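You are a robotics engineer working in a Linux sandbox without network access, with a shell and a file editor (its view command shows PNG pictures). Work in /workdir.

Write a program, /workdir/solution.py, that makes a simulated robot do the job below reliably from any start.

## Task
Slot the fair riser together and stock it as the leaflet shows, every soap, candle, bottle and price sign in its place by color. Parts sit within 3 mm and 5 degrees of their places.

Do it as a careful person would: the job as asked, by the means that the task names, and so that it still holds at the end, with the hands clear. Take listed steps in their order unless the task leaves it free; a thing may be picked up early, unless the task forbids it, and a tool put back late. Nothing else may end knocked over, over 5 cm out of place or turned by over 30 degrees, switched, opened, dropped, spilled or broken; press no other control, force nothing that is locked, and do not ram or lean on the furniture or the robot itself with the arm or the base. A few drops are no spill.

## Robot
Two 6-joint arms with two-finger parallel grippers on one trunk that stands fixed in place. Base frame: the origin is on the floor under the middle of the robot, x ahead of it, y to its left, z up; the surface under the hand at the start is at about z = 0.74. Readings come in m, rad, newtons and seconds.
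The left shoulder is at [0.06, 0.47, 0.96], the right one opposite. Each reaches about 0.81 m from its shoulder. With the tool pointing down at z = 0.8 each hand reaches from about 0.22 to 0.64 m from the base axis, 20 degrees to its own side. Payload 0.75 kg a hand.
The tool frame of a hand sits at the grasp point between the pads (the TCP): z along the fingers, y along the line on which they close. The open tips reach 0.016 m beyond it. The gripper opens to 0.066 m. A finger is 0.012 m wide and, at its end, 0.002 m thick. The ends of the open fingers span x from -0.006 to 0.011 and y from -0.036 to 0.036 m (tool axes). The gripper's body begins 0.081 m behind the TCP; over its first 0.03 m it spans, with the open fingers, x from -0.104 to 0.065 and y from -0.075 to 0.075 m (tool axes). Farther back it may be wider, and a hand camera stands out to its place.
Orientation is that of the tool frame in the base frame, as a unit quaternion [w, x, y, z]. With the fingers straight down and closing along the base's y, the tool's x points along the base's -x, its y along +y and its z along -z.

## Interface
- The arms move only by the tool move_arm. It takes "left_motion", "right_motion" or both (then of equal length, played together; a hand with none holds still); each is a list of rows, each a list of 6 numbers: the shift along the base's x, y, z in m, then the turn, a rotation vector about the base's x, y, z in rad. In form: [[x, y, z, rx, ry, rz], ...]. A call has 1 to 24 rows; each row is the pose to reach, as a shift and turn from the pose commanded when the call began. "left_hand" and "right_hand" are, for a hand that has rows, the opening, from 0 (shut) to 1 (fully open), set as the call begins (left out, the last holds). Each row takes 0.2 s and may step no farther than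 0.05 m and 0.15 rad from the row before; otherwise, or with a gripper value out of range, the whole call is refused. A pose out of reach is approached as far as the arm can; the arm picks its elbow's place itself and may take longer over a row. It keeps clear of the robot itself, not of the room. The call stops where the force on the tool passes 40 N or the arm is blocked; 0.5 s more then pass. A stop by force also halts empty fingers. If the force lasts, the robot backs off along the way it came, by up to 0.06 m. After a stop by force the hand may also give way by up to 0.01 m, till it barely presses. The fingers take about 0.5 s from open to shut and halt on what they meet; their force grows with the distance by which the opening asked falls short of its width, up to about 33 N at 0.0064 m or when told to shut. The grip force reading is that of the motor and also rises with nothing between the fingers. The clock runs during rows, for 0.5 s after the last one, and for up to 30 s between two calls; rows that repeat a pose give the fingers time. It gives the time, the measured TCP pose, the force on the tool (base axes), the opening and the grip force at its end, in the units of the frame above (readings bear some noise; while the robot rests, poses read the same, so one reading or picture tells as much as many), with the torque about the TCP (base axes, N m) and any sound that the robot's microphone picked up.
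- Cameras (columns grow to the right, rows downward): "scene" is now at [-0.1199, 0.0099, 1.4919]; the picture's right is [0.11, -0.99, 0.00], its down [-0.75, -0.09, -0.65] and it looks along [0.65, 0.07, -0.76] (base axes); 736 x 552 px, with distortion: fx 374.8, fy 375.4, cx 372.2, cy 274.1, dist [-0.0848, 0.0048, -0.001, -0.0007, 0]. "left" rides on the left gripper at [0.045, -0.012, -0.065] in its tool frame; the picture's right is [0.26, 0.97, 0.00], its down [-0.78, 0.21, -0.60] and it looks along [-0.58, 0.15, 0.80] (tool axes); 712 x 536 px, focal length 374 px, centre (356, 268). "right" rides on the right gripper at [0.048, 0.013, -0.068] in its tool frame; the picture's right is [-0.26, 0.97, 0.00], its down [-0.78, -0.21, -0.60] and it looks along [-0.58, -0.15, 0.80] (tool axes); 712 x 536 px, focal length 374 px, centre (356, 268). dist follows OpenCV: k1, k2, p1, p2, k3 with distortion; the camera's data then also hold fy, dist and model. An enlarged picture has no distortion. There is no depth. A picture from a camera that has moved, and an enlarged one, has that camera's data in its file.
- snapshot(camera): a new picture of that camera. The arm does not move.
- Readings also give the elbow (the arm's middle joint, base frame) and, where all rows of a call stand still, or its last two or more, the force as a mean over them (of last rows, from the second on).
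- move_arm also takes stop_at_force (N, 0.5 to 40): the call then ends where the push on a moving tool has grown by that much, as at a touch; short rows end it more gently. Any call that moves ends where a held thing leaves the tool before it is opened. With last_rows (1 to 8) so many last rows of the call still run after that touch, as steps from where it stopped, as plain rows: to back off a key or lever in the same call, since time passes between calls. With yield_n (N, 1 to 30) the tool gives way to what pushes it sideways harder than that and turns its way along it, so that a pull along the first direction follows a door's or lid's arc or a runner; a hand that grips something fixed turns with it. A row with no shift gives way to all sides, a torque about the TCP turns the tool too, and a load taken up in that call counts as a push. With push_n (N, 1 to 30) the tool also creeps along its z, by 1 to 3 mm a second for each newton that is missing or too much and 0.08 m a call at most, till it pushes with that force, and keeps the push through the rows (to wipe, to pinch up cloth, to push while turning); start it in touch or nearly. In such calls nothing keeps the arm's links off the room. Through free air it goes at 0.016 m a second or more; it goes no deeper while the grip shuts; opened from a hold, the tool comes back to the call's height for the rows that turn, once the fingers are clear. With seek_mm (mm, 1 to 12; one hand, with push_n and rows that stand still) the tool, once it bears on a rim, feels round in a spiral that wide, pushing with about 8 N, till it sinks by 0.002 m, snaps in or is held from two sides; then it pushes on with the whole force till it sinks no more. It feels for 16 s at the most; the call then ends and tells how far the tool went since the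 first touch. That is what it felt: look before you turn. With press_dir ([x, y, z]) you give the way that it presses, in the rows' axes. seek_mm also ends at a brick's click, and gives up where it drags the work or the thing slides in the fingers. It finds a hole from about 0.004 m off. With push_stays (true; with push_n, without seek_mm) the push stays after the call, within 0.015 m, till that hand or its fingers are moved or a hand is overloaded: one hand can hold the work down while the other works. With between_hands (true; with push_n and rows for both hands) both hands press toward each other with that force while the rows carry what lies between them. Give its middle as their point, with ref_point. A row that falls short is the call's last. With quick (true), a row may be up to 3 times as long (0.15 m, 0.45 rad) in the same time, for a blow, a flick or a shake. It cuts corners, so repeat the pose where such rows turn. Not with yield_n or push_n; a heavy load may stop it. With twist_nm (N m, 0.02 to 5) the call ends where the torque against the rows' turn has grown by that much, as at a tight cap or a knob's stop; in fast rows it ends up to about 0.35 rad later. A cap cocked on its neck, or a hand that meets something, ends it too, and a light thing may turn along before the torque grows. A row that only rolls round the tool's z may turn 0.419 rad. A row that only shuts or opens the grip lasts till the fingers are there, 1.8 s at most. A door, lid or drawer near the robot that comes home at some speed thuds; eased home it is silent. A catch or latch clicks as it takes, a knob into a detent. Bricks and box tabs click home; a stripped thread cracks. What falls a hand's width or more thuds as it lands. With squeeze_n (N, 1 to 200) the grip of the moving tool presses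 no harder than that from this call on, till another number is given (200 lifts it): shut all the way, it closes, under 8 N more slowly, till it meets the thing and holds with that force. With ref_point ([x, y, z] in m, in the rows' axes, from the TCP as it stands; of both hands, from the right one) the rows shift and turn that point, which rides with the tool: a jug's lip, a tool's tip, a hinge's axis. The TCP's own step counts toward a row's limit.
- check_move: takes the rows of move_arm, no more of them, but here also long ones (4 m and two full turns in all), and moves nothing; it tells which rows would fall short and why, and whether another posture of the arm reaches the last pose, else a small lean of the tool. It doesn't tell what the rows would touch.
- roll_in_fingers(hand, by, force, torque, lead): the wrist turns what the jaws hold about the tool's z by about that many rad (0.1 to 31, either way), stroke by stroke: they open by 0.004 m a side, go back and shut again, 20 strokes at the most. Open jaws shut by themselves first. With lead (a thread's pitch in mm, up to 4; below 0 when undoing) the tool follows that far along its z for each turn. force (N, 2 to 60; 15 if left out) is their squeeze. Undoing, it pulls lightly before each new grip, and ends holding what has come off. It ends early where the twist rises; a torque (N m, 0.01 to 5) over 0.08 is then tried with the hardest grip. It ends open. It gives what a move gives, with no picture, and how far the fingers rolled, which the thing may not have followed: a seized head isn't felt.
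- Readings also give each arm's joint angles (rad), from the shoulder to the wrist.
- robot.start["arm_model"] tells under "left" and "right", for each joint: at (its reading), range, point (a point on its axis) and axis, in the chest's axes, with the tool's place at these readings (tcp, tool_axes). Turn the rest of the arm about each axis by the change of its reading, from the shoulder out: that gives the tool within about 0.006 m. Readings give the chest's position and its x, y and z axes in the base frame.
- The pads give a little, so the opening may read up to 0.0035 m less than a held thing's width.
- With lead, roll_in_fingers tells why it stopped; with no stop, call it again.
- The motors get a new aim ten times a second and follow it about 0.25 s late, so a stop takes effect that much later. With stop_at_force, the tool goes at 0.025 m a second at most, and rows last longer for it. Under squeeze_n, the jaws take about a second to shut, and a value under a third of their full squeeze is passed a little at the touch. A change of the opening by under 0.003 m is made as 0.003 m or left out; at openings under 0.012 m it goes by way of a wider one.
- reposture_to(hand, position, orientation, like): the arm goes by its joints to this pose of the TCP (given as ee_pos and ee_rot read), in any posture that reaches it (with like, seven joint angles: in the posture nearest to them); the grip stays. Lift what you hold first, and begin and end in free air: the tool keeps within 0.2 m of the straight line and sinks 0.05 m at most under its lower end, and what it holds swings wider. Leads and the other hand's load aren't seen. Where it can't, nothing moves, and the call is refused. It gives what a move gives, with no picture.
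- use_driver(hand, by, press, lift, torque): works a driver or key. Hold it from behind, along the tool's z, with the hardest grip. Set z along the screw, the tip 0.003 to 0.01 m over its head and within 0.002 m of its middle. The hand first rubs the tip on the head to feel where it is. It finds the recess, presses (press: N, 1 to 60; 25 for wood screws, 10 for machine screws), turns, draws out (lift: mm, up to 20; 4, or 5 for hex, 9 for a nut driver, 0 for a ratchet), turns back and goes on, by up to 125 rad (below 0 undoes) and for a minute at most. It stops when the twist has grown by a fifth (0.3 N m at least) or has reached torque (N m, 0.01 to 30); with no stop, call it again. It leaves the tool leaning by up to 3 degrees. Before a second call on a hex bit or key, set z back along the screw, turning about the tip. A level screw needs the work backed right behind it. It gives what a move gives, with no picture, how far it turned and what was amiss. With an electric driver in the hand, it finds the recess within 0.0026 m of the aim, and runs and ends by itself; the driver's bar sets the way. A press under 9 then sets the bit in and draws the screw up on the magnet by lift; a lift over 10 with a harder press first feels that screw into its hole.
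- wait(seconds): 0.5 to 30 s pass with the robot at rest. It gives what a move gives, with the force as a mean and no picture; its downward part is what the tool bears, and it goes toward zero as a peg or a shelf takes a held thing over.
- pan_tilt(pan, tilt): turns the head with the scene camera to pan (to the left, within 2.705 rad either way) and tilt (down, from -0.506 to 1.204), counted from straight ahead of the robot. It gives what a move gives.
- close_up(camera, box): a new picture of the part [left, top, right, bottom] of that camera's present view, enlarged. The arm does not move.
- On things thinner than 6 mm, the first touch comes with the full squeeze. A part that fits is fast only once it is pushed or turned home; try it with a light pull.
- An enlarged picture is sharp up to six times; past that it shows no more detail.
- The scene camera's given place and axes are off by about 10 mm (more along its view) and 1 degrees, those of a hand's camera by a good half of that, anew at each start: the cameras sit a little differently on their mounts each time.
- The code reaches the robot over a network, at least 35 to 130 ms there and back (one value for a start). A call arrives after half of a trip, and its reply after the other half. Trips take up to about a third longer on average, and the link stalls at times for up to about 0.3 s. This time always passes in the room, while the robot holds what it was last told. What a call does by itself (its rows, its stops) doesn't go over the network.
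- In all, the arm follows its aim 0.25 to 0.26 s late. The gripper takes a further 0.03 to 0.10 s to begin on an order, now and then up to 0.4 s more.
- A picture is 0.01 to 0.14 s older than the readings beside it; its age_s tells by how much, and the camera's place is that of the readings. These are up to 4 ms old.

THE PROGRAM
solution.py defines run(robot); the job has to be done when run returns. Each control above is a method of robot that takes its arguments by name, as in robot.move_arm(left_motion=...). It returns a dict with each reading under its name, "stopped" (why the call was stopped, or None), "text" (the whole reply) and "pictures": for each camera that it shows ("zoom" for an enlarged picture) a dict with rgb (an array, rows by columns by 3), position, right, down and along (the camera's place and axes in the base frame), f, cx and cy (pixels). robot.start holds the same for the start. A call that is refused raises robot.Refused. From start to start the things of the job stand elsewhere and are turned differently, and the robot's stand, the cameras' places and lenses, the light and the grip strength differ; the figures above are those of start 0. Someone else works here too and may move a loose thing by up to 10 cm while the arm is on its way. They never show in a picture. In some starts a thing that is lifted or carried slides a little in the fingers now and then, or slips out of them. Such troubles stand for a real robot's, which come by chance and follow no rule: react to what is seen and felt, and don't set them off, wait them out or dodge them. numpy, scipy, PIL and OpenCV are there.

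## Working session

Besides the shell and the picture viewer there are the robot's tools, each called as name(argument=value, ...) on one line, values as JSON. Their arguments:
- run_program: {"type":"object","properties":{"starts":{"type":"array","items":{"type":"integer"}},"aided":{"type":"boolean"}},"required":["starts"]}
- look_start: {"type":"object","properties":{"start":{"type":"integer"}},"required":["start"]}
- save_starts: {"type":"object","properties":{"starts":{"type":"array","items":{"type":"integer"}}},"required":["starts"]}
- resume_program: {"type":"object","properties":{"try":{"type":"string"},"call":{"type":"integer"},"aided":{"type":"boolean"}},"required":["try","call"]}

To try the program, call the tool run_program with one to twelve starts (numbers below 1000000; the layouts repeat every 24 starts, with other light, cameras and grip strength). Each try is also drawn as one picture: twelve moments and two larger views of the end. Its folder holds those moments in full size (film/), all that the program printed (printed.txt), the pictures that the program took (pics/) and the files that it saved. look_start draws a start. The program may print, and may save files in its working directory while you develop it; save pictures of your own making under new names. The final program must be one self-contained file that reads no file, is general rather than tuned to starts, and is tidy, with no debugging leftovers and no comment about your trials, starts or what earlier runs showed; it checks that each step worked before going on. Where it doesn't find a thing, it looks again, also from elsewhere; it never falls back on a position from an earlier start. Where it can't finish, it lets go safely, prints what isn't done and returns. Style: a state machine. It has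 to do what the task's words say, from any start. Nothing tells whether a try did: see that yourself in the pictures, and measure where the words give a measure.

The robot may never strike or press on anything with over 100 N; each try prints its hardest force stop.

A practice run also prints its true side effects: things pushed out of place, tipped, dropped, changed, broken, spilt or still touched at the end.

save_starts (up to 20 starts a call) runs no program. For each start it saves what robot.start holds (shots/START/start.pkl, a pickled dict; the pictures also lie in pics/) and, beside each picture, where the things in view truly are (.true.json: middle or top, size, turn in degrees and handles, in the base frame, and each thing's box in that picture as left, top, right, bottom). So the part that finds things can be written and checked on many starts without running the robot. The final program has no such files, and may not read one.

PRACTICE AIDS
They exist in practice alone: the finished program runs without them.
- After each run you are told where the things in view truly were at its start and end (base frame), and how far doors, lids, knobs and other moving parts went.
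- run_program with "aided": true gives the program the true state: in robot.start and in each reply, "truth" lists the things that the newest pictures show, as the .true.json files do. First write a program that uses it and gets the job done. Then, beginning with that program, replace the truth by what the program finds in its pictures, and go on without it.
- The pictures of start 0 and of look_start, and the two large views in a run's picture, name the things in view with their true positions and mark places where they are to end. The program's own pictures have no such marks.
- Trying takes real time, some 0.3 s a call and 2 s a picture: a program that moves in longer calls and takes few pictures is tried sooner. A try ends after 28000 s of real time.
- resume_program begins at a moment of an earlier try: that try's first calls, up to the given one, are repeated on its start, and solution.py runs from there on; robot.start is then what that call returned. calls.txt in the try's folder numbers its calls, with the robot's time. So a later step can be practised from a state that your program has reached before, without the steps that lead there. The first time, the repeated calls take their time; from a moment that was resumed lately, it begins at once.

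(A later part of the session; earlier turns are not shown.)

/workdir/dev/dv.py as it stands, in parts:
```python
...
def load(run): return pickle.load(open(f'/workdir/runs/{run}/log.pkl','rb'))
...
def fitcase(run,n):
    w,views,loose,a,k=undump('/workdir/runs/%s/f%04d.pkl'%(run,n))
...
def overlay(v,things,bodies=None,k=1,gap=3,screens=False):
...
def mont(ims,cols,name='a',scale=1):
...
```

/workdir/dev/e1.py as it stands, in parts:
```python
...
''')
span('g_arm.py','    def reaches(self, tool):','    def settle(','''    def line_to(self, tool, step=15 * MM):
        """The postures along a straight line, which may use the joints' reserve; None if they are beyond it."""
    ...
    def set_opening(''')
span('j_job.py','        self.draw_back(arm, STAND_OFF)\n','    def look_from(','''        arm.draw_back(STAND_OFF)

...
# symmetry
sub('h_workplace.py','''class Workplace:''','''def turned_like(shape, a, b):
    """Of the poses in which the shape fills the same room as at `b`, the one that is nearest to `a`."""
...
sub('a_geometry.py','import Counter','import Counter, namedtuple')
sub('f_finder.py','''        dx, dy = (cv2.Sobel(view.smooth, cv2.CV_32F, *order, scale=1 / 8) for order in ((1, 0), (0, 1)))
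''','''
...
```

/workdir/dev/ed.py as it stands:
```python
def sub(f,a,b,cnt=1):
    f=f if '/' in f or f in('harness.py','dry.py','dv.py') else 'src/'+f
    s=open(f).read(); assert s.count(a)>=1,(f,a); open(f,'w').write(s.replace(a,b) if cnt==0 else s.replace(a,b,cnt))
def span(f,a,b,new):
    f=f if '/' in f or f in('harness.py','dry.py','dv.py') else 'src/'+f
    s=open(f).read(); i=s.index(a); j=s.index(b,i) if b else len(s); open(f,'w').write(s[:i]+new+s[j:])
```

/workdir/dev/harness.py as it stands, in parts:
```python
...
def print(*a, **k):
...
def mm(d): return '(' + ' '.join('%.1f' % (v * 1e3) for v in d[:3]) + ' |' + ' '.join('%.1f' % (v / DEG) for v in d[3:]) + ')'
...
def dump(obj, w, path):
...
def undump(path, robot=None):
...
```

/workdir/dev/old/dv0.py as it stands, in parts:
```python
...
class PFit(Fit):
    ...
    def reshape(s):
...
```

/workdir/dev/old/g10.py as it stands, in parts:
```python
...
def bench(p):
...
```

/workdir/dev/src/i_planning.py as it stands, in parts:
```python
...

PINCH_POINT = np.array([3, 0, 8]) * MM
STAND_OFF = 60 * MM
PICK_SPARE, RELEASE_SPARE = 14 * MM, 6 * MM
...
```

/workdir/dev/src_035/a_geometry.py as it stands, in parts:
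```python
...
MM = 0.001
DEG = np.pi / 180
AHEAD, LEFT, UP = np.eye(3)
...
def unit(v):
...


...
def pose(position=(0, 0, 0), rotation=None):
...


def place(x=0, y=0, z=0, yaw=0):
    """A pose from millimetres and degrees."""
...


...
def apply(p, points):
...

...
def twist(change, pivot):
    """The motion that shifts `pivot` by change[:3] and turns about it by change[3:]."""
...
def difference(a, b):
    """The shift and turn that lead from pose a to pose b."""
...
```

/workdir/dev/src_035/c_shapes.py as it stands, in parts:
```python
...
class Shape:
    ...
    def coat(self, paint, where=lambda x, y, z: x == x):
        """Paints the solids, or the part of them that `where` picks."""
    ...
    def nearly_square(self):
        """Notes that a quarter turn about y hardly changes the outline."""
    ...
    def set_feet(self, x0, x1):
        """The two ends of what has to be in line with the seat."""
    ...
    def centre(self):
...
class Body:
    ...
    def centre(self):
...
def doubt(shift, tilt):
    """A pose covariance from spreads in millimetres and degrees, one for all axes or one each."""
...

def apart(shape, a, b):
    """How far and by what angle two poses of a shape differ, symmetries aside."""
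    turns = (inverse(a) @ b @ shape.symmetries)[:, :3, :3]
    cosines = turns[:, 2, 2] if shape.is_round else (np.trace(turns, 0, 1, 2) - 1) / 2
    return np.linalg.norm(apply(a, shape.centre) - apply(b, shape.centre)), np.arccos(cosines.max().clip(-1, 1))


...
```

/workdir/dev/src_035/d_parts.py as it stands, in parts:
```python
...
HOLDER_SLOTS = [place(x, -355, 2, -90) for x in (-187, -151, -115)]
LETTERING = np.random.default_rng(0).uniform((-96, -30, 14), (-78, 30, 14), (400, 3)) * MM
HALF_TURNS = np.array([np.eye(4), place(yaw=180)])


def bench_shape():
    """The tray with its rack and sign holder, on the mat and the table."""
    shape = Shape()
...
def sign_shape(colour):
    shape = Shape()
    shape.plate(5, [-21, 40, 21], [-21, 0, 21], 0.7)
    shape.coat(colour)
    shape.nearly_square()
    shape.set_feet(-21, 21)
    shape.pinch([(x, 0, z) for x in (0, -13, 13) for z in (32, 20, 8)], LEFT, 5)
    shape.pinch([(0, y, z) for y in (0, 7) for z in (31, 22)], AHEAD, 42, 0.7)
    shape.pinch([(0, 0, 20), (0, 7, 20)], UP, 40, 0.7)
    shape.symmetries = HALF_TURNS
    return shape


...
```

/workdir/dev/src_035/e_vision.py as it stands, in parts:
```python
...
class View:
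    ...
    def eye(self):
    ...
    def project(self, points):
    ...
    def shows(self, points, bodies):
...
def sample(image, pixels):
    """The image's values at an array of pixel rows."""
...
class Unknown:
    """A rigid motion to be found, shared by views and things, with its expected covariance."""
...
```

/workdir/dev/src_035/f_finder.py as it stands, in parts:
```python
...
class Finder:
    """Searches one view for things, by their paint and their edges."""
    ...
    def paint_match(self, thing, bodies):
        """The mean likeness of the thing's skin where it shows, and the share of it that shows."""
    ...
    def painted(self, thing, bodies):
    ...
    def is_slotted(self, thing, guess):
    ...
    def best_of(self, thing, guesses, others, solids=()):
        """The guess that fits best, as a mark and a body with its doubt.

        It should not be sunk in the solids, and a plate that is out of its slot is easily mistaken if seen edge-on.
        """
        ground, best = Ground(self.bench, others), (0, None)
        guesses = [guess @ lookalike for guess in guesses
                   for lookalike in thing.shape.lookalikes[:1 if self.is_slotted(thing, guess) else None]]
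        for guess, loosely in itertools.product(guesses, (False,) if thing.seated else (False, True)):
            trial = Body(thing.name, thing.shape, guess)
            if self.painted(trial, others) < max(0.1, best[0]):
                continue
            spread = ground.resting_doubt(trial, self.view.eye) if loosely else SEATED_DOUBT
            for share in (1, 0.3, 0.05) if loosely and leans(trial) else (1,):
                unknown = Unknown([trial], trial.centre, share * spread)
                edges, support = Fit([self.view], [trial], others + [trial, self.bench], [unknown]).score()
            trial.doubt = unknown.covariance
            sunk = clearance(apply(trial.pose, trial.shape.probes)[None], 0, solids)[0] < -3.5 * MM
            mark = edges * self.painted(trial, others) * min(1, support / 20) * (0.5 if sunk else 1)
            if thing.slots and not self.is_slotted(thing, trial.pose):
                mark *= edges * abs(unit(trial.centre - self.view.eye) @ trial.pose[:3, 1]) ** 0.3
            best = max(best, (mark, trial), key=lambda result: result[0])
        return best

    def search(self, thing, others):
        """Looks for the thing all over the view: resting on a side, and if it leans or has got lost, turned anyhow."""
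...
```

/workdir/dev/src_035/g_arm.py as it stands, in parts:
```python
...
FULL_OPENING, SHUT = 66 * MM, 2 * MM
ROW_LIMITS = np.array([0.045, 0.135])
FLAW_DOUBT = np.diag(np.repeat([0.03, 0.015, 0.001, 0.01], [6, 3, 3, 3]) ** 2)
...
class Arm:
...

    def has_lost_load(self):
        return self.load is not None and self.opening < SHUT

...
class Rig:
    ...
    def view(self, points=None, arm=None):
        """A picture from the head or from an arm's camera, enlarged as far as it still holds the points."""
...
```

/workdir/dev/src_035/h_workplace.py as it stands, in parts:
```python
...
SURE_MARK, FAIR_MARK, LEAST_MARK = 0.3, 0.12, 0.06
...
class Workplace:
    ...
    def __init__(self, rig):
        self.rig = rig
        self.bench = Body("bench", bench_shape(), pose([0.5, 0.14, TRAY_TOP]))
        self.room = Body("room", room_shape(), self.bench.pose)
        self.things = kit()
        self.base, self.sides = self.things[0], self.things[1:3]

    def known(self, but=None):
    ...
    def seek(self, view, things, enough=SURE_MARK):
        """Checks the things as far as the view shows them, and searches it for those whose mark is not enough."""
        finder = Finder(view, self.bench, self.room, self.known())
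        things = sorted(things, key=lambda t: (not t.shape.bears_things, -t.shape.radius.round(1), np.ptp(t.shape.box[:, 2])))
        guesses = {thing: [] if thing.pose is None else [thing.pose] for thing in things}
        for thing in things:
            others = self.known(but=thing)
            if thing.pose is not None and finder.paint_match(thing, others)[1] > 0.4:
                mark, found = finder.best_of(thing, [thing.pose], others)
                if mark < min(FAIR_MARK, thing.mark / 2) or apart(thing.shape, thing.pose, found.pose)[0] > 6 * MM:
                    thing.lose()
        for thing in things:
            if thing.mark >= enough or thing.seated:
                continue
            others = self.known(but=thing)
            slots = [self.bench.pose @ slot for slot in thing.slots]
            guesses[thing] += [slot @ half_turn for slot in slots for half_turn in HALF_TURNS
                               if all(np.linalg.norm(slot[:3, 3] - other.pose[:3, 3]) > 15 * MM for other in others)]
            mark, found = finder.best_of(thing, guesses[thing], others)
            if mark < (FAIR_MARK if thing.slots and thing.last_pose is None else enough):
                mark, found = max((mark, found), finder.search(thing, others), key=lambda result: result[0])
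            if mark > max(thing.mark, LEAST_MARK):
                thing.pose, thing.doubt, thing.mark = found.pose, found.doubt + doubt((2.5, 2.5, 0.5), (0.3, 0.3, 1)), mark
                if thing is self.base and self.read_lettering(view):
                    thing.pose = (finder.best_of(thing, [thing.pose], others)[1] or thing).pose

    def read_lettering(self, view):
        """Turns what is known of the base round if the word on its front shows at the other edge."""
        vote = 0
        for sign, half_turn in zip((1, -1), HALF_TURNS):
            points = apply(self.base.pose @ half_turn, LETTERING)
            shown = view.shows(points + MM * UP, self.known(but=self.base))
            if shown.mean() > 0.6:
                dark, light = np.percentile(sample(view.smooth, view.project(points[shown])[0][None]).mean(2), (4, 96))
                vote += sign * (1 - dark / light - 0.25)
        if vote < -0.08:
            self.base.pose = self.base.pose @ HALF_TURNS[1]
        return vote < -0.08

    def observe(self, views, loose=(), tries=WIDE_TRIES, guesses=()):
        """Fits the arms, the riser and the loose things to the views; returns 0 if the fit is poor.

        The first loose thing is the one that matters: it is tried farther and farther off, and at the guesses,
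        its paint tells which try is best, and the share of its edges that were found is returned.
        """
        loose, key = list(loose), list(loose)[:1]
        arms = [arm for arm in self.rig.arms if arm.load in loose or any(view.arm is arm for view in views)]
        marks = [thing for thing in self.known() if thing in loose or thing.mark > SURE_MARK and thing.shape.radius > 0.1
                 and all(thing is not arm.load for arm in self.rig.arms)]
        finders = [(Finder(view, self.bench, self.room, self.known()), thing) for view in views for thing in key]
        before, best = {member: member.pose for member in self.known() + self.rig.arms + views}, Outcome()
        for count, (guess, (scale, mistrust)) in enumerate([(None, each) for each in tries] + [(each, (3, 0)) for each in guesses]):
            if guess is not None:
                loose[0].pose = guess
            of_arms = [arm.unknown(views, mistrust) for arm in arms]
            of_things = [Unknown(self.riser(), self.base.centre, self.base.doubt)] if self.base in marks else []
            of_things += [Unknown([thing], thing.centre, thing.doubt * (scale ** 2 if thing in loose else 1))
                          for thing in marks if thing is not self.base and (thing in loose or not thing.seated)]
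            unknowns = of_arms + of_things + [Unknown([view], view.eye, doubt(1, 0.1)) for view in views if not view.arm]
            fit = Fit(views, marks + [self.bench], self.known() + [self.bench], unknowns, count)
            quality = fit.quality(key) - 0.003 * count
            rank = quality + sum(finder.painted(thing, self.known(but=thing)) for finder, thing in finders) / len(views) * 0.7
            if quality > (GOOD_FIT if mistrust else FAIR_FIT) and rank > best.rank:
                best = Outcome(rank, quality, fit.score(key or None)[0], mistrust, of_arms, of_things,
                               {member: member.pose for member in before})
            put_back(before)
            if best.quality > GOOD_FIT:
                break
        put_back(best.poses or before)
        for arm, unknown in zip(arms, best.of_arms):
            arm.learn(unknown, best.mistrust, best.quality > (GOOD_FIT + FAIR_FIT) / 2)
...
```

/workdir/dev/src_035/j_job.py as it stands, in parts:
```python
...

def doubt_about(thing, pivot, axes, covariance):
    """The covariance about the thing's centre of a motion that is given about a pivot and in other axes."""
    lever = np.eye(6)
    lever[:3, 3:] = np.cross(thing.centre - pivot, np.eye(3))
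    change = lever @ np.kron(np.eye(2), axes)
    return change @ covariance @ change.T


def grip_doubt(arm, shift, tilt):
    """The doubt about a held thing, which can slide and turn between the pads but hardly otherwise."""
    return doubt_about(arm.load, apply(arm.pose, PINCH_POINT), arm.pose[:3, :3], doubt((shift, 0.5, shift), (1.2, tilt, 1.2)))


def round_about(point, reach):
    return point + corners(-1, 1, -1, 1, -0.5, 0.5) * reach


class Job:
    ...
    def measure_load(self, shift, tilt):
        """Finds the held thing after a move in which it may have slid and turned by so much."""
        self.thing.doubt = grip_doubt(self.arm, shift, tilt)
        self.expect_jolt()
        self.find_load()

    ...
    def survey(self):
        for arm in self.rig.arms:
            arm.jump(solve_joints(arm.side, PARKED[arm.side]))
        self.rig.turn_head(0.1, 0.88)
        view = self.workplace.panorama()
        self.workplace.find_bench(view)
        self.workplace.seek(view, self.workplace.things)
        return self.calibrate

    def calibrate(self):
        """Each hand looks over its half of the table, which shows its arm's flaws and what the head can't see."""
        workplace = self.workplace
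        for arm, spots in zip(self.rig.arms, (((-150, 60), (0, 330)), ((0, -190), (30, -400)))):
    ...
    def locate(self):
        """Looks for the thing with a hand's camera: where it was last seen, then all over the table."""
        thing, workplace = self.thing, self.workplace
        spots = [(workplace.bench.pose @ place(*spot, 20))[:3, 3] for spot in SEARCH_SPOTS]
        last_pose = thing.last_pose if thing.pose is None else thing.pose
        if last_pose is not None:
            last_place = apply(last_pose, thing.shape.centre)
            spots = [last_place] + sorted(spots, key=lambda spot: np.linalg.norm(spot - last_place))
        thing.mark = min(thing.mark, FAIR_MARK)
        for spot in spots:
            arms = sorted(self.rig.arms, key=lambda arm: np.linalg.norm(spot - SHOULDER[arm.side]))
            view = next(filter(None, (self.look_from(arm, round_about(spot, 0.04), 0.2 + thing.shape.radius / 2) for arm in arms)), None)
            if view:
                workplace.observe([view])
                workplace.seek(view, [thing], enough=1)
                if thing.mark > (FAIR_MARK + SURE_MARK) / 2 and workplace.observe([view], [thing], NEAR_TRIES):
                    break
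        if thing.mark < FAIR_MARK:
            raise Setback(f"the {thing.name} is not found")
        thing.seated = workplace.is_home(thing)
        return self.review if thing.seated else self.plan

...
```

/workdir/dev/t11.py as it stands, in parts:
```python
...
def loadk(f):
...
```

View /workdir/v/a.png

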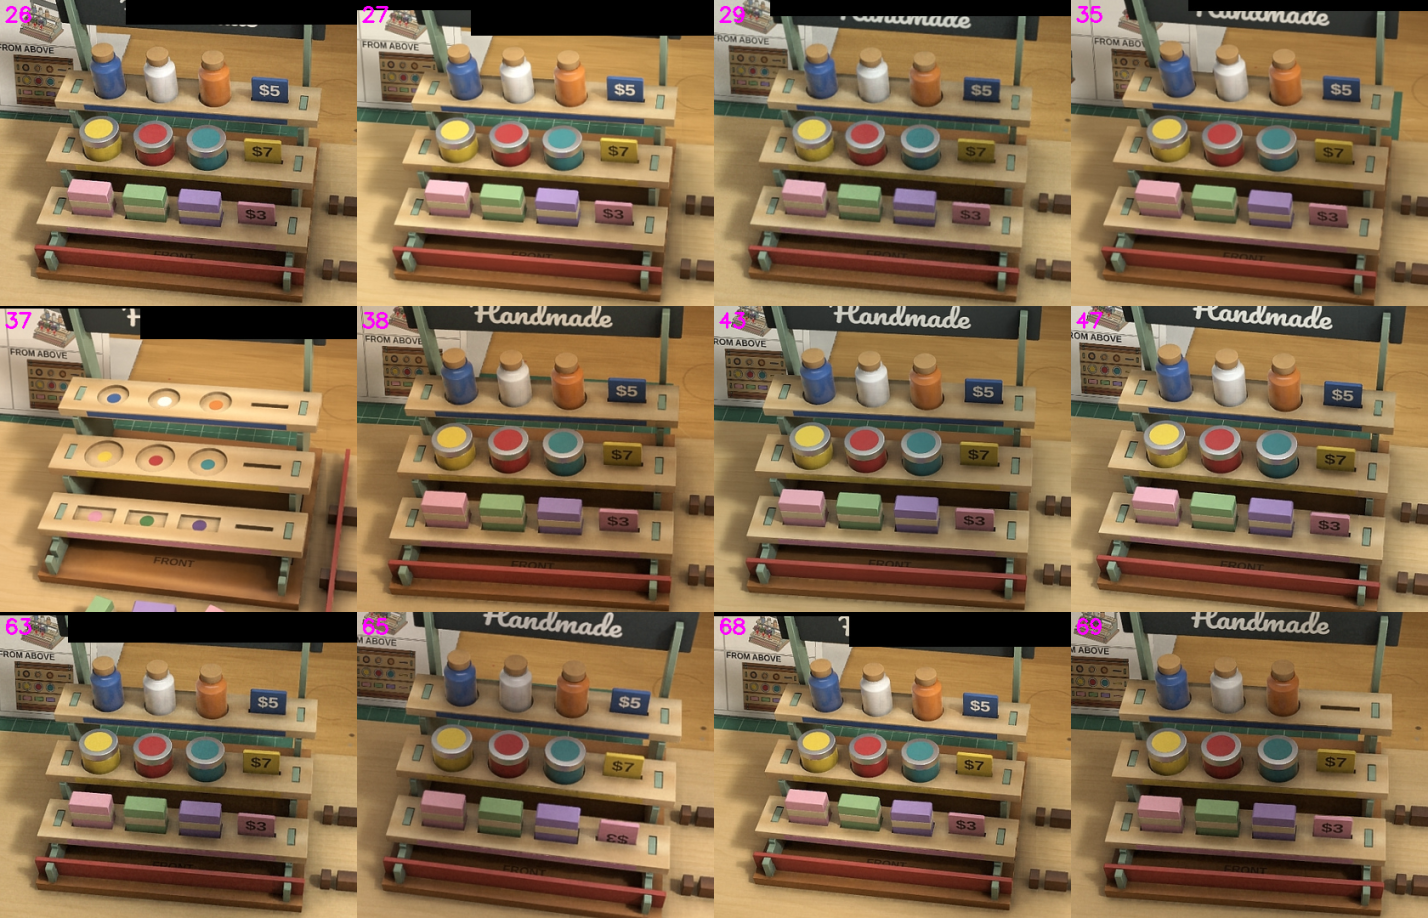

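```bash
cd /workdir/dev; cat > t25.py <<'E'
from dv import *
run='035_start69'; ims=[]
for n,at in ((385,None),(391,None),(621,'plan'),(624,'plan'),(631,'plan')):
    f=[x for x in sorted(glob.glob('/workdir/runs/%s/s*.pkl'%run)) if int(os.path.basename(x)[1:5])>=n and (at is None or at in x)][0]
    w=undump(f)[0].workplace; t=w.things[-3]; print(os.path.basename(f),t.name,mm(difference(w.bench.pose@HOLDER_SLOTS[2],t.pose)),np.sqrt(np.diag(t.doubt))/np.repeat([MM,DEG],3),'pink',mm(difference(w.bench.pose@HOLDER_SLOTS[1],w.things[-1].pose)))
for n in (624,630):
    w,views,loose,a,k=fitcase(run,n); v=views[0]; c=v.project(loose[0].centre[None])[0][0].astype(int)
    im=overlay(v,w.things[-3:]+[w.bench],k=2); ims.append(im[max(0,2*c[1]-240):2*c[1]+140,2*c[0]-200:2*c[0]+200])
mont(ims,2)
E
python t25.py; N=5 python t13.py 035_start69:624 035_start69:630 | cut -c1-150; sed -n '/^class Fit/,$p' src/e_vision.py | sed -n '/def score/,$p'
```

```text
s0387_review.pkl blue sign (0.1 -0.2 0.0 |0.0 0.0 180.0) [2.67 2.61 1.27 0.66 0.67 2.18] pink (0.2 -0.4 0.0 |-0.0 -0.0 180.0)
s0391_approach.pkl blue sign (6.7 -0.3 0.4 |-0.0 0.1 -0.2) [2.67 2.63 1.27 0.66 0.67 2.17] pink (0.2 -0.4 0.0 |-0.0 -0.0 180.0)
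s0621_plan.pkl blue sign (6.7 -0.3 0.4 |-0.0 0.1 -0.2) [2.67 2.63 1.27 0.66 0.67 2.17] pink (0.2 -0.4 0.0 |-0.0 -0.0 180.0)
s0624_plan.pkl blue sign (13.0 3.3 6.4 |0.1 -4.0 -0.2) [0.58 0.37 1.28 1.14 0.52 0.77] pink (0.2 -0.4 0.0 |-0.0 -0.0 180.0)
s0631_plan.pkl blue sign (3.9 -20.3 21.1 |-91.0 8.8 9.0) [0.39 0.55 0.94 1.42 0.7  0.56] pink (0.2 -0.4 0.0 |-0.0 -0.0 180.0)
035_start69:624 blue sign 0.70
  q0.60 key 0.63/38 rest 0.59/155 paint 0.19/1.0 (0.5 1.3 -0.3 |0.1 0.1 -0.2)
  q0.61 key 0.63/37 rest 0.59/154 paint 0.19/1.0 (0.5 1.6 -0.3 |0.1 0.1 -0.1)
  q0.63 key 0.68/59 rest 0.62/136 paint 0.16/1.0 (6.4 3.7 6.5 |0.1 -3.9 0.0)
  q0.61 key 0.71/54 rest 0.60/153 paint 0.04/1.0 (4.6 4.1 0.4 |-0.1 2.1 0.4)
  q0.64 key 0.73/59 rest 0.63/136 paint 0.15/1.0 (7.1 5.4 8.6 |3.0 -3.5 -1.3)
035_start69:630 blue sign 0.93
  q0.60 key 0.93/37 rest 0.58/122 paint 0.64/1.0 (-0.0 0.0 -0.0 |0.0 0.0 0.0)
  q0.60 key 0.93/37 rest 0.58/122 paint 0.64/1.0 (-0.0 0.0 -0.0 |0.0 0.0 0.0)
    def score(self, things=None, view=None):
        """The share of the visible edges that were found, and how many samples that rests on."""
        chosen = np.concatenate([np.zeros(0)] + [np.full(n, (things is None or t in things) and view in (None, v))
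                                                 for v, t, n in self.groups]) * self.trust
        return (chosen * self.match).sum() / max(chosen.sum(), 8), chosen.sum()

    def quality(self, keys):
        """The worst score of the key things or of the rest in any view; what hardly shows counts little."""
        rest = [thing for thing in self.things if thing not in keys]
        scores = [self.score(group, view) for group in (keys, rest) for view in self.views]
        return min([(share * count + 0.75 * 15) / (count + 15) for share, count in scores] + [self.score(keys or None)[0]])
```

View /workdir/v/a.png

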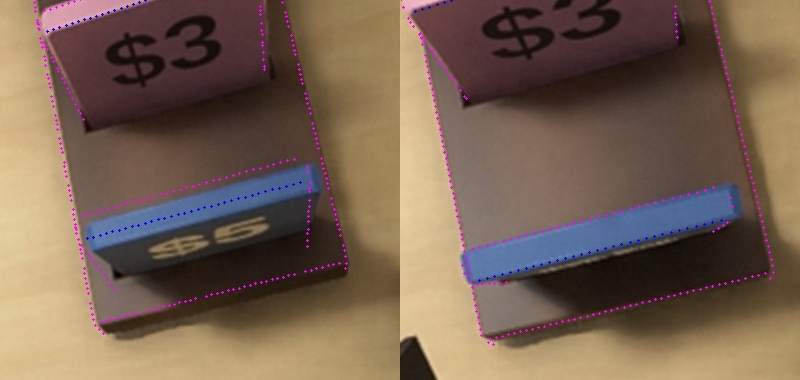

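```bash
cd /workdir/dev; cat > t26.py <<'E'
# rectified sign faces
from dv import *
ims=[]
for run in ('035_start47','035_start26','035_start63'):
    f=sorted(glob.glob('/workdir/runs/%s/f*.pkl'%run))
    got=0
    for x in f[::-1]:
        w,views,loose,a,k=fitcase(run,int(os.path.basename(x)[1:5]))
        if not loose or 'sign' not in loose[0].name or any(arm.load for arm in w.rig.arms) or len(views)<2: continue
        w.observe(views,loose,*a,**k); t=loose[0]; v=views[0]
        s=np.sign((v.eye-t.centre)@t.pose[:3,1]); X,Z=np.meshgrid(np.linspace(-25,25,200),np.linspace(45,-5,200))
        P=np.dstack([-s*X,0*X+s*2.5,Z]).reshape(-1,3)*MM
        im=sample(v.rgb.astype(np.float32),v.project(apply(t.pose,P))[0].reshape(200,200,2)).astype(np.uint8).copy()
        for g in range(0,200,40): im[g+20,::4]=255; im[::4,g+20]=255
        ims.append(im); got+=1
        if got==3: break
mont(ims[:6],6)
E
python t26.py; cat > t27.py <<'E'
# paint and tries in all looks at things
from dv import *
import re
out=[]
for run in sys.argv[2:]:
    run=os.path.basename(run); st=None
    for l in open('/workdir/runs/%s/log.txt'%run):
        m=re.match(r'\[\s*(\d+)\s+\d+\] ([A-Z_]{4,}) ',l)
        if m and m[2] not in('PRINT','TEXT'): st=m[2]
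        m=re.match(r'\[\s*(\d+)\s+\d+\]\s+observe \S+ q(\S+) n(\d+) (.*)',l)
        if m and 'key' in m[4]: out.append((run,int(m[1]),st,float(m[2]),int(m[3]),m[4]))
pickle.dump(out,open(sys.argv[1],'wb')); print(len(out),Counter((o[2],o[4]>2) for o in out))
E
python t27.py obs.pkl ../runs/035_start* ../runs/031_start*
```

```text
3929 Counter({('APPROACH', False): 1086, ('ALIGN', False): 852, ('INSERT', False): 495, ('RELEASE', False): 373, ('BRING', False): 358, ('APPROACH', True): 181, ('ALIGN', True): 151, ('INSERT', True): 122, ('LOCATE', False): 59, ('WITHDRAW', False): 59, ('BRING', True): 52, ('FEEL', False): 32, ('GRASP', False): 29, ('WITHDRAW', True): 20, ('LOCATE', True): 16, ('INSPECT', False): 14, ('INSPECT', True): 13, ('RELEASE', True): 9, ('FEEL', True): 8})
```

View /workdir/v/a.png

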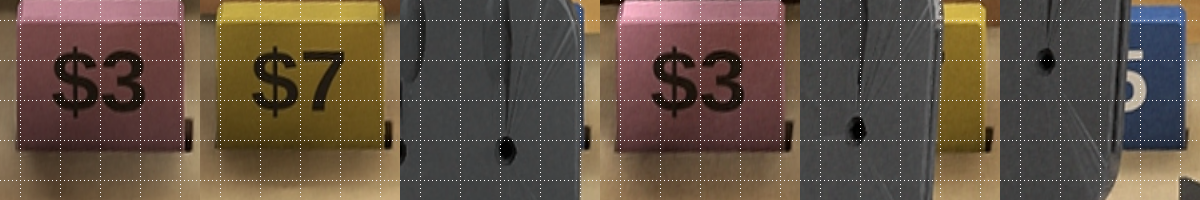

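```bash
cd /workdir/dev; python - <<'E'
from ed import *
# ---- price reading
sub('d_parts.py','''    shape.coat(colour)
    shape.nearly_square()
    shape.set_feet(-21, 21)''','''    shape.coat(colour)
    shape.set_feet(-21, 21)''')
sub('d_parts.py','''HALF_TURNS = np.array([np.eye(4), place(yaw=180)])
''','''HALF_TURNS = np.array([np.eye(4), place(yaw=180)])
SIGN_FACE = np.array([(x, 0, z) for x in np.linspace(-17, 17, 23) for z in np.linspace(3, 37, 23)]) * MM
PRICE_FIELD = (abs(SIGN_FACE - 24.8 * MM * UP) < (12 * MM, 1, 8 * MM)).all(1)
SIGN_ROLLS = np.array([twist(np.r_[0, 0, 0, angle * DEG * LEFT], 20 * MM * UP) for angle in (0, 90, 180, 270)])
''')
sub('h_workplace.py','''        self.base, self.sides = self.things[0], self.things[1:3]
''','''        self.base, self.sides, self.signs = self.things[0], self.things[1:3], self.things[-3:]
''')
sub('h_workplace.py','''                    thing.pose = (finder.best_of(thing, [thing.pose], others)[1] or thing).pose

''','''                    thing.pose = (finder.best_of(thing, [thing.pose], others)[1] or thing).pose
                if thing in self.signs and thing.last_pose is not None:
                    thing.pose = max(thing.pose @ SIGN_ROLLS, key=lambda rolled: rolled[:3, 2] @ thing.last_pose[:3, 2])
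        for sign in self.signs:
            if sign in things and sign.pose is not None:
                self.read_price(view, sign)

    def read_price(self, view, sign):
        """Rolls what is known of the nearly square sign if its price shows that another edge is the top."""
        outward = sign.pose[:3, 1] * np.sign((view.eye - sign.centre) @ sign.pose[:3, 1])
        votes = np.zeros(len(SIGN_ROLLS))
        for i, roll in enumerate(SIGN_ROLLS if outward @ unit(view.eye - sign.centre) > 0.3 else ()):
            points = apply(sign.pose @ roll, SIGN_FACE) + 2.5 * MM * outward
            shown = view.shows(points + MM * outward, self.known(but=sign))
            if shown.mean() > 0.6:
                tones = np.log(sample(view.smooth, view.project(points[shown])[0][None]).mean(2).ravel() + 10)
                ink = abs(tones - np.median(tones)).clip(0.15, 0.5)
                votes[i] = ink[PRICE_FIELD[shown]].mean() - ink[~PRICE_FIELD[shown]].mean()
        if votes.max() > max(0.06, 1.3 * votes[0]):
            sign.pose, sign.seated = sign.pose @ SIGN_ROLLS[votes.argmax()], False
        return votes

''')
sub('h_workplace.py','''            thing.mark = min(thing.mark, FAIR_MARK)''','''x''') if 0 else None
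E
cat > t28.py <<'E'
from t19 import *
import random
rows=[]
for run in sys.argv[1:]:
    run=os.path.basename(run); fs=sorted(glob.glob('/workdir/runs/%s/k*.pkl'%run))
    for f in fs[:3]+fs[-9:]+(fs[-22:-9] if run[-2:] in('65','69') else []):
        w,v,things,k=loadk(f); w.signs=w.things[-3:]
        for s in w.signs:
            if s.pose is None: continue
            p=s.pose; seated=s.seated; votes=w.read_price(v,s)
            if votes.any(): rows.append((run,os.path.basename(f),s.name,seated,bool(v.arm),votes,s.pose is not p))
V=np.array([r[5] for r in rows if not r[6]]); print(len(rows),'kept: right',np.percentile(V[:,0],(0,2,10,50,100)).round(3)*100,'best wrong',np.percentile(V[:,1:].max(1),(50,90,100)).round(3)*100,'ratio',np.percentile(V[:,1:].max(1)/V[:,0].clip(0.045),(50,90,99,100)))
for r in rows:
    if r[6]: print(*r[:5],r[5]*100)
E
python t28.py ../runs/035_start*
```

```text
351 kept: right [-1.1 -0.2  1.8  6.8 25.8] best wrong [ 2.5 12.  13.4] ratio [0.38 0.56 0.79 0.86]
035_start65 k0782.pkl pink sign False True [4.71 2.29 5.06 8.65]
035_start65 k1556.pkl pink sign True False [-0.58  6.83 18.03  6.05]
035_start69 k0735.pkl blue sign False False [ 0.61 12.53  6.9  -2.12]
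035_start69 k1508.pkl blue sign False False [ 7.99 18.33 17.08  9.89]
```

```bash
cd /workdir/dev; python - <<'E'
from ed import *
sub('h_workplace.py','''                tones = np.log(sample(view.smooth, view.project(points[shown])[0][None]).mean(2).ravel() + 10)
                ink = abs(tones - np.median(tones)).clip(0.15, 0.5)
                votes[i] = ink[PRICE_FIELD[shown]].mean() - ink[~PRICE_FIELD[shown]].mean()
        if votes.max() > max(0.06, 1.3 * votes[0]):''','''                tones = sample(view.smooth, view.project(points[shown])[0][None]).mean(2).ravel()
                ink = (tones if sign.name == "blue sign" else -tones) - 0
                ink = (ink - np.median(ink)).clip(0) / np.median(tones)
                ink, field = ink - ink.mean(), PRICE_FIELD[shown] - PRICE_FIELD[shown].mean()
                votes[i] = (ink * field).mean() / np.sqrt((ink.var() + 0.02 ** 2) * (field.var() + 0.01))
        if votes.max() > max(0.3, 1.3 * votes[0]):''')
E
sed -i 's/clip(0.045)/clip(0.23)/' t28.py; python t28.py ../runs/035_start* ../runs/031_start*
```

```text
577 kept: right [-17.2  22.9  29.6  47.   85.7] best wrong [24.3 35.9 43.7] ratio [0.45 0.62 0.94 1.18]
035_start37 k0577.pkl blue sign False True [ 22.45 -31.01 -26.    30.55]
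035_start65 k0782.pkl pink sign False True [19.67  9.41 21.9  39.77]
035_start65 k1556.pkl pink sign True False [-5.35 27.62 74.21 26.31]
035_start69 k0735.pkl blue sign False False [12.93 52.62 15.75 -7.58]
035_start69 k1508.pkl blue sign False False [28.99 61.53 56.42 33.1 ]
031_start25 k0967.pkl pink sign False True [27.31 -9.95 24.25 39.73]
031_start25 k0974.pkl pink sign False True [ 2.38 17.15 32.27 -1.19]
031_start41 k0422.pkl pink sign False False [-22.19  13.02  55.9   23.51]
```

```bash
cd /workdir/dev; python - <<'E'
from ed import *
span('h_workplace.py','''                if thing in self.signs and thing.last_pose is not None:''','''    def read_lettering''','''                if thing in self.signs and not finder.is_slotted(thing, thing.pose):
                    last = thing.pose if thing.last_pose is None else thing.last_pose
                    thing.pose = max(thing.pose @ SIGN_ROLLS, key=lambda rolled: rolled[:3, 2] @ last[:3, 2])
                    self.read_price(view, thing)

    def read_price(self, view, sign):
        """Rolls what is known of the nearly square sign if its price shows that another edge is the top."""
        outward = sign.pose[:3, 1] * np.sign((view.eye - sign.centre) @ sign.pose[:3, 1])
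        votes = np.zeros(len(SIGN_ROLLS))
        for i, roll in enumerate(SIGN_ROLLS):
            points = apply(sign.pose @ roll, SIGN_FACE) + 2.5 * MM * outward
            shown = view.shows(points + MM * outward, self.known(but=sign))
            if shown.mean() > 0.6 and outward @ unit(view.eye - sign.centre) > 0.3:
                tones = sample(view.smooth, view.project(points[shown])[0][None]).mean(2).ravel() + 1
                ink = ((tones / np.median(tones) - 1) * (1 if sign.name == "blue sign" else -1)).clip(0)
                spread = np.cov(ink, PRICE_FIELD[shown]) + np.diag([0.0004, 0.01])
                votes[i] = spread[0, 1] / np.sqrt(spread[0, 0] * spread[1, 1])
        if votes.max() > max(0.35, 1.4 * votes[0]):
            sign.pose, sign.seated = sign.pose @ SIGN_ROLLS[votes.argmax()], False
        return votes

''')
sub('j_job.py','''        self.workplace.seek(view, self.workplace.things)
        return self.choose
''','''        self.workplace.seek(view, self.workplace.things)
        for sign in self.workplace.signs:
            if sign.seated:
                self.workplace.read_price(view, sign)
        return self.choose
''')
# ---- a loose fit has to be clearly better than a tight one
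sub('f_finder.py','''            mark = edges * self.painted(trial, others) * min(1, support / 20) * (0.5 if sunk else 1)
            if thing.slots and not self.is_slotted(thing, trial.pose):
                mark *= edges * abs(unit(trial.centre - self.view.eye) @ trial.pose[:3, 1]) ** 0.3
''','''            mark = edges * self.painted(trial, others) * min(1, support / 20) * (0.5 if sunk else 1)
            if thing.slots and not self.is_slotted(thing, trial.pose):
                mark *= edges * abs(unit(trial.centre - self.view.eye) @ trial.pose[:3, 1]) ** 0.3
            elif thing.slots and apart(thing.shape, guess, trial.pose)[0] > 4 * MM:
                mark *= 0.8
''')
# ---- held things: only sliding between the pads is widened
sub('h_workplace.py','''            of_things += [Unknown([thing], thing.centre, thing.doubt * (scale ** 2 if thing in loose else 1))
                          for thing in marks if thing is not self.base and (thing in loose or not thing.seated)]
''','''            of_things += [Unknown([thing], thing.centre, thing.doubt + (scale ** 2 - 1) * leeways.get(thing, 0))
                          for thing in marks if thing is not self.base and (thing in loose or not thing.seated)]
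''')
sub('h_workplace.py','''        finders = [(Finder(''','''        leeways = {thing: thing.doubt for thing in loose} | {arm.load: arm.grip_doubt(1.5, 2, 0.2) for arm in arms if arm.load}
        finders = [(Finder(''')
sub('h_workplace.py','''            rank = quality + sum(finder.painted(thing, self.known(but=thing)) for finder, thing in finders) / len(views) * 0.7
''','''            paint = sum(finder.painted(thing, self.known(but=thing)) for finder, thing in finders) / len(views)
            rank = quality + 0.7 * paint - 0.012 * scale
''')
span('j_job.py','def doubt_about(','def round_about','')
sub('c_shapes.py','''def apart(shape, a, b):''','''def doubt_about(body, pivot, axes, covariance):
    """The covariance about the body's centre of a motion that is given about a pivot and in other axes."""
    lever = np.eye(6)
    lever[:3, 3:] = np.cross(body.centre - pivot, np.eye(3))
    change = lever @ np.kron(np.eye(2), axes)
    return change @ covariance @ change.T


def apart(shape, a, b):''')
sub('g_arm.py','''    def has_lost_load(self):''','''    def grip_doubt(self, shift, tilt, give=1.0):
        """The doubt about the load, which can slide and turn between the pads but hardly otherwise."""
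        spread = doubt((shift, 0.5 * give, shift), (1.2 * give, tilt, 1.2 * give))
        return doubt_about(self.load, apply(self.pose, PINCH_POINT), self.pose[:3, :3], spread)

    def has_lost_load(self):''')
sub('i_planning.py','PINCH_POINT = np.array([3, 0, 8]) * MM\n','')
sub('g_arm.py','ROW_LIMITS =','PINCH_POINT = np.array([3, 0, 8]) * MM\nROW_LIMITS =')
sub('j_job.py','grip_doubt(self.arm, ','self.arm.grip_doubt(')
sub('j_job.py','grip_doubt(arm, ','arm.grip_doubt(',0)
sub('h_workplace.py','''for arm in arms if arm.load}''','''for arm in self.rig.arms if arm.load}''')
E
cat > t29.py <<'E'
# replay looks that needed wide tries; compare with the logged result
from dv import *
import re
R=[o for o in pickle.load(open('obs.pkl','rb')) if o[4]>2 and o[0].startswith('035') and not (o[0][-2:]=='37' and o[1]>314) and not (o[0][-2:]=='69' and o[1]>730) and not (o[0][-2:]=='65' and o[1]>800)][int(sys.argv[1])::2]
out=[]
for run,n,st,q,cnt,txt in R:
    w,views,loose,a,k=fitcase(run,n); t=loose[0]; p0=t.pose; m=re.search(re.escape(t.name)+r'\(([^)]*)\)',txt)
    old=np.array(m[1].replace('|','').split(),float)
    r=w.observe(views,loose,*a,**k); new=difference(p0,t.pose)/np.repeat([MM,DEG],3)
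    pm=[Finder(v,w.bench,w.room,w.known()).paint_match(t,w.known(but=t)) for v in views]
    out.append((run,n,st,t.name,q,cnt,old,new,r,pm))
pickle.dump(out,open('rep%s.pkl'%sys.argv[1],'wb'))
E
(timeout 560 python t29.py 0 &) ; timeout 560 python t29.py 1; sleep 15; python - <<'E'
import pickle,numpy as np
np.set_printoptions(precision=1,suppress=True,linewidth=200)
R=sorted(pickle.load(open('/workdir/dev/rep0.pkl','rb'))+pickle.load(open('/workdir/dev/rep1.pkl','rb')),key=lambda r:r[:2]); print(len(R))
for run,n,st,name,q,cnt,old,new,r,pm in R:
    if 'candle'==name[-6:] or 'bottle'==name[-6:]: old[5]=new[5]=0
    if abs(old-new).max()>2.5 or abs(new).max()>5 or not r or min(p[0] for p in pm if p[1]>0.2 or p is pm[-1])<0.3: print(run[9:],n,st[:4],name,q,cnt,old,new,'%.2f'%r,' '.join('%.2f/%.1f'%p for p in pm))
E
```

```text
243
26 310 ALIG blue bottle 0.69 5 [-0.3 -0.1 -5.1 -0.   0.3  0. ] [-0.   0.  -5.2  0.   0.2  0. ] 0.68 0.70/0.9 0.55/1.0
26 650 APPR blue sign 0.7 11 [ 0.6 -0.4  0.4  0.1  0.1  0.3] [ 0.6 -0.5  0.4  0.1  0.1  0.3] 0.88 0.25/1.0
26 738 APPR pink sign 0.59 12 [ 0.2 -0.2  0.6 -0.1  0.   0.2] [ 0.2 -0.2  0.6 -0.1  0.   0.2] 0.70 0.26/1.0
27 362 INSP white bottle 0.65 34 [  0.4   1.1 -26.7   1.   -0.2   0. ] [  0.4   1.1 -26.7   1.   -0.2   0. ] 0.77 0.83/1.0 0.55/1.0
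27 773 APPR pink sign 0.62 12 [-0.1 -0.3  0.8 -0.1  0.1  0. ] [-0.1 -0.3  0.8 -0.1  0.2  0. ] 0.74 0.26/1.0
29 111 ALIG right side 0.72 3 [-0.7  0.  -3.5  0.4  0.   0.4] [ 1.4  0.1 -6.7  0.2 -0.8  0.3] 0.81 0.86/0.2 0.53/0.4
29 418 APPR blue bottle 0.59 12 [-4.6 -1.8  1.9 -1.1  1.9  0. ] [-0.  0. -0. -0.  0.  0.] 0.53 0.60/1.0
29 430 APPR blue bottle 0.65 3 [-1.7 -2.2  0.4 -0.3 -0.4  0. ] [-2.2 -0.5  0.8  0.6  0.   0. ] 0.70 0.20/1.0
29 433 APPR blue bottle 0.65 4 [-1.   2.5  1.   0.9  0.5  0. ] [-0.4  0.8  0.4  0.3  0.1  0. ] 0.65 0.13/1.0
29 443 ALIG blue bottle 0.57 12 [-0.2  0.1 -4.9 -0.2  1.9  0. ] [ 2.2  0.7 -5.5  0.4 -0.6  0. ] 0.59 0.62/0.2 0.65/1.0
29 513 BRIN orange bottle 0.65 12 [-4.5 -0.7 -6.7 -0.8  2.   0. ] [-3.5 -0.3 -6.6 -0.4  0.8  0. ] 0.62 0.00/0.0 0.42/1.0
29 603 RELE red candle 0.63 12 [ 0.3  0.9  0.1  0.5 -0.4  0. ] [ 0.3  0.9  0.1  0.5 -0.4  0. ] 0.73 0.42/0.8 0.29/0.9
29 662 INSE pink soap 0.58 12 [ 3.2  1.2 -1.7  1.2 -4.1  0.3] [ 1.6  1.1 -1.3  1.1 -2.1  0.2] 0.58 0.75/0.3 0.27/1.0
29 699 ALIG green soap 0.67 3 [-0.8 -0.1 -0.1  0.   1.4  0. ] [-0.8 -0.  -0.1  0.1  1.2 -0. ] 0.67 0.77/0.5 0.23/1.0
29 705 ALIG green soap 0.6 12 [ 0.5  0.1 -0.2  0.1 -1.3 -0.5] [ 0.1 -0.  -0.1  0.  -0.3 -0.1] 0.59 0.75/0.5 0.22/1.0
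29 781 ALIG blue sign 0.62 12 [-0.1 -0.2  0.1 -0.  -0.4  0.2] [-0.1 -0.2  0.1 -0.  -0.4  0.2] 0.92 0.05/0.0 0.19/1.0
29 784 INSE blue sign 0.7 6 [-3.2 -1.2  0.8  0.1  0.7 -0.6] [-2.  -0.8  1.2  0.3  0.2 -0.8] 0.82 0.01/0.0 0.17/0.8
29 787 WITH blue sign 0.62 12 [ 3.6  0.9 -0.4 -0.3 -1.4  1. ] [ 2.5  0.8 -0.5 -0.2 -0.1  0.6] 0.84 0.15/0.0 0.23/1.0
29 794 ALIG blue sign 0.64 12 [-0.1  0.  -0.1  0.1  0.  -0.1] [-0.1  0.  -0.1  0.1  0.  -0.1] 0.91 0.04/0.0 0.20/1.0
35 214 APPR header 0.58 12 [-3.   1.6 -0.7  1.3  0.9  0.4] [-0.5 -0.   0.1 -0.   0.4  0.1] 0.64 0.58/0.8
35 710 APPR yellow sign 0.71 7 [-0.8 -0.1  0.1  0.  -0.1 -0.4] [-0.7 -0.1  0.1  0.  -0.2 -0.3] 0.91 0.23/1.0
35 713 APPR yellow sign 0.77 7 [ 0.3 -0.5  0.3  0.  -0.2 -0. ] [ 0.4 -0.6  0.4  0.  -0.2 -0. ] 0.88 0.19/1.0
37 60 APPR right side 0.7 7 [ 0.1  1.  -0.6 -0.   0.   0.1] [ 0.1  1.  -0.6 -0.  -0.   0.1] 0.82 0.13/0.4
38 435 INSE orange bottle 0.59 12 [ 0.7  0.7  0.4  0.6 -0.4  0. ] [ 0.7  0.6  0.4  0.6 -0.4  0. ] 0.61 0.26/0.2 0.34/1.0
43 202 BRIN candle shelf 0.67 6 [ 0.7 -0.4 -3.9  0.3  0.1  0.2] [0. 0. 0. 0. 0. 0.] 0.00 0.87/0.7 0.30/0.7
43 328 APPR rail 0.58 12 [2.5 2.4 1.1 5.3 0.9 0.1] [2.1 2.5 1.1 5.6 0.9 0.1] 0.77 0.84/0.8
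43 370 APPR blue bottle 0.63 12 [-7.5  3.6  8.  -0.4 -0.8  0. ] [-0. -0.  0.  0. -0.  0.] 0.63 0.51/1.0
43 376 APPR blue bottle 0.61 12 [-0.7  0.2 -0.1 -0.   0.7  0. ] [-0.  0. -0.  0.  0.  0.] 0.61 0.12/1.0
43 541 APPR red candle 0.66 4 [ 3.8 -2.  -0.5 -0.3 -0.4  0. ] [ 3.3 -1.6 -0.4 -0.2 -0.4  0. ] 0.66 0.07/1.0
43 544 APPR red candle 0.63 12 [-0.8  0.6  0.6  0.3  0.   0. ] [-1.1  0.8  0.4  0.2  0.   0. ] 0.71 0.22/0.5
43 702 APPR blue sign 0.64 12 [ 1.6 -0.9  2.   0.3 -2.9 -0.1] [ 0.3  0.4  0.2 -0.1 -0.3  0. ] 0.92 0.57/1.0
47 191 APPR candle shelf 0.82 7 [ 0.5 -1.6  0.  -0.2  0.1  0.1] [ 0.5 -1.6  0.  -0.2  0.1  0.1] 0.96 0.00/0.0
47 455 ALIG orange bottle 0.65 3 [-0.4 -0.2 -0.1 -0.3  0.4  0. ] [-0.5 -0.2 -0.1 -0.3  0.6  0. ] 0.66 0.00/0.0 0.29/1.0
47 626 BRIN green soap 0.6 12 [  0.2  -5.   -6.9 -10.8   0.4  -0.1] [  0.2  -4.8  -7.2 -10.2   0.1  -0.1] 0.66 0.86/0.5 0.88/1.0
63 370 APPR blue bottle 0.62 12 [-0.   0.1  0.2 -0.   0.1  0. ] [ 0.  -0.   0.  -0.1  0.   0. ] 0.63 0.29/1.0
63 378 APPR blue bottle 0.76 9 [-1.5  3.1 -3.4 -0.2 -0.   0. ] [-1.3  4.9 -1.8 -0.2 -0.2  0. ] 0.76 0.16/0.8
63 750 APPR yellow sign 0.62 12 [ 1.9 -7.5 -1.   0.1 -1.  -3.1] [0.9 1.1 0.8 0.  0.2 0. ] 0.83 0.49/1.0
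63 753 APPR yellow sign 0.59 12 [-2.9 -4.8  4.9  0.2  0.8  1.2] [-0.  -0.   0.2 -0.   0.1  0. ] 0.83 0.31/1.0
63 760 APPR yellow sign 0.62 12 [-0.2 -0.4  0.1 -0.   0.  -0.3] [-0.2 -0.5  0.2 -0.   0.  -0.3] 0.79 0.26/1.0
65 198 ALIG candle shelf 0.75 3 [-0.1  0.1 -5.4  1.2 -0.1  0.2] [-0.   0.2 -5.6  1.3 -0.1  0.2] 0.81 0.49/0.7 0.62/1.0
65 260 APPR header 0.66 5 [-5.5  3.7 -3.1  3.2  4.8 -0.7] [ 0.3  0.5  0.6  0.3  0.  -0.2] 0.61 0.48/0.2
65 414 BRIN orange bottle 0.55 12 [ 0.8  0.2 -5.9 -0.  -0.2  0. ] [ 1.   0.1 -5.5  0.  -0.3  0. ] 0.73 0.00/0.1 0.10/1.0
65 519 INSE teal candle 0.67 5 [ 0.3 -0.4  1.4 -0.4  0.2  0. ] [ 0.3 -0.4  1.3 -0.4  0.3  0. ] 0.93 0.00/0.0 0.21/1.0
65 595 INSE purple soap 0.65 3 [-0.5  0.6  1.1  2.5 -1.2  1.5] [ 0.2 -0.6 -0.1 -0.2 -0.7 -0.5] 0.66 0.49/0.7 0.46/0.9
65 619 APPR pink soap 0.66 5 [-6.3  9.3  0.7  1.6  1.1 -2.4] [-5.2  8.4  1.4 -0.  -0.5 -1.6] 0.65 0.79/1.0
65 628 APPR pink soap 0.6 12 [-0.4  2.4  0.6  3.5  2.  -1.6] [ 0.9 -0.1  0.2  0.1  0.  -0.3] 0.59 0.63/1.0
65 634 BRIN pink soap 0.6 12 [ 0.8  9.5  6.6  5.1 -1.4  0.5] [ 0.8  9.5  6.6  5.2 -1.4  0.5] 0.63 0.87/0.6 0.90/1.0
65 661 APPR blue sign 0.66 7 [ 0.  -0.1  0.3 -0.2  0.1  0.1] [ 0.  -0.1  0.2 -0.2  0.1  0.1] 0.89 0.25/1.0
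65 710 ALIG yellow sign 0.77 3 [-0.3 -0.3 -2.5  0.1  0.3  0.5] [-0.2 -0.2 -2.8  0.1  0.2  0.3] 0.83 0.43/0.7 0.19/0.6
65 750 INSE pink sign 0.68 5 [ 0.6  1.9 -4.3  6.6 -6.2 -0.2] [ 0.1 -0.1  0.4  0.3  0.  -0.3] 0.62 0.52/0.4 0.70/0.5
65 753 WITH pink sign 0.67 3 [-2.6 -1.8 -3.  -6.9  3.5 -0. ] [-2.5 -1.9 -3.1 -7.1  3.4  0.1] 0.70 0.48/0.9 0.38/0.4
65 757 ALIG pink sign 0.65 12 [ 3.2 -0.2  1.1 -0.6 -4.  -0.3] [-0.4  0.4  5.8  0.1  0.3 -0.1] 0.67 0.54/0.8 0.44/0.4
65 762 ALIG pink sign 0.59 12 [ 0.8 -0.1  2.3  0.1 -1.4 -0. ] [-0.2 -1.6 -4.7 -2.7  0.1  0.1] 0.56 0.52/0.9 0.75/0.4
65 768 INSE pink sign 0.65 12 [-0.2  0.1  4.1  0.5  6.9  0.2] [-0.3 -0.1 -0.1 -0.7  0.4 -0.3] 0.59 0.56/0.7 0.87/0.3
68 556 APPR pink soap 0.63 12 [-12.3   1.2 -11.   -1.7  23.6  -5.1] [-0.  -0.1  0.1 -0.   0.  -0. ] 0.73 0.84/1.0
68 748 APPR pink sign 0.61 12 [ 0.2  0.   0.5 -0.3  0.1  0.1] [ 0.2  0.   0.5 -0.3  0.   0.1] 0.73 0.27/1.0
69 398 APPR orange bottle 0.66 7 [-0.1 -0.3  0.2 -0.2 -0.1  0. ] [-0.1 -0.3  0.2 -0.2 -0.1  0. ] 0.67 0.19/1.0
69 624 APPR blue sign 0.64 12 [ 6.3  3.6  5.9  0.1 -4.   0. ] [ 0.5  1.3 -0.3  0.1  0.1 -0.2] 0.63 0.19/1.0
69 630 APPR blue sign 0.59 12 [-1.4  7.1  3.   3.7  2.4 -1.1] [-0.  0. -0.  0.  0.  0.] 0.93 0.64/1.0
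```

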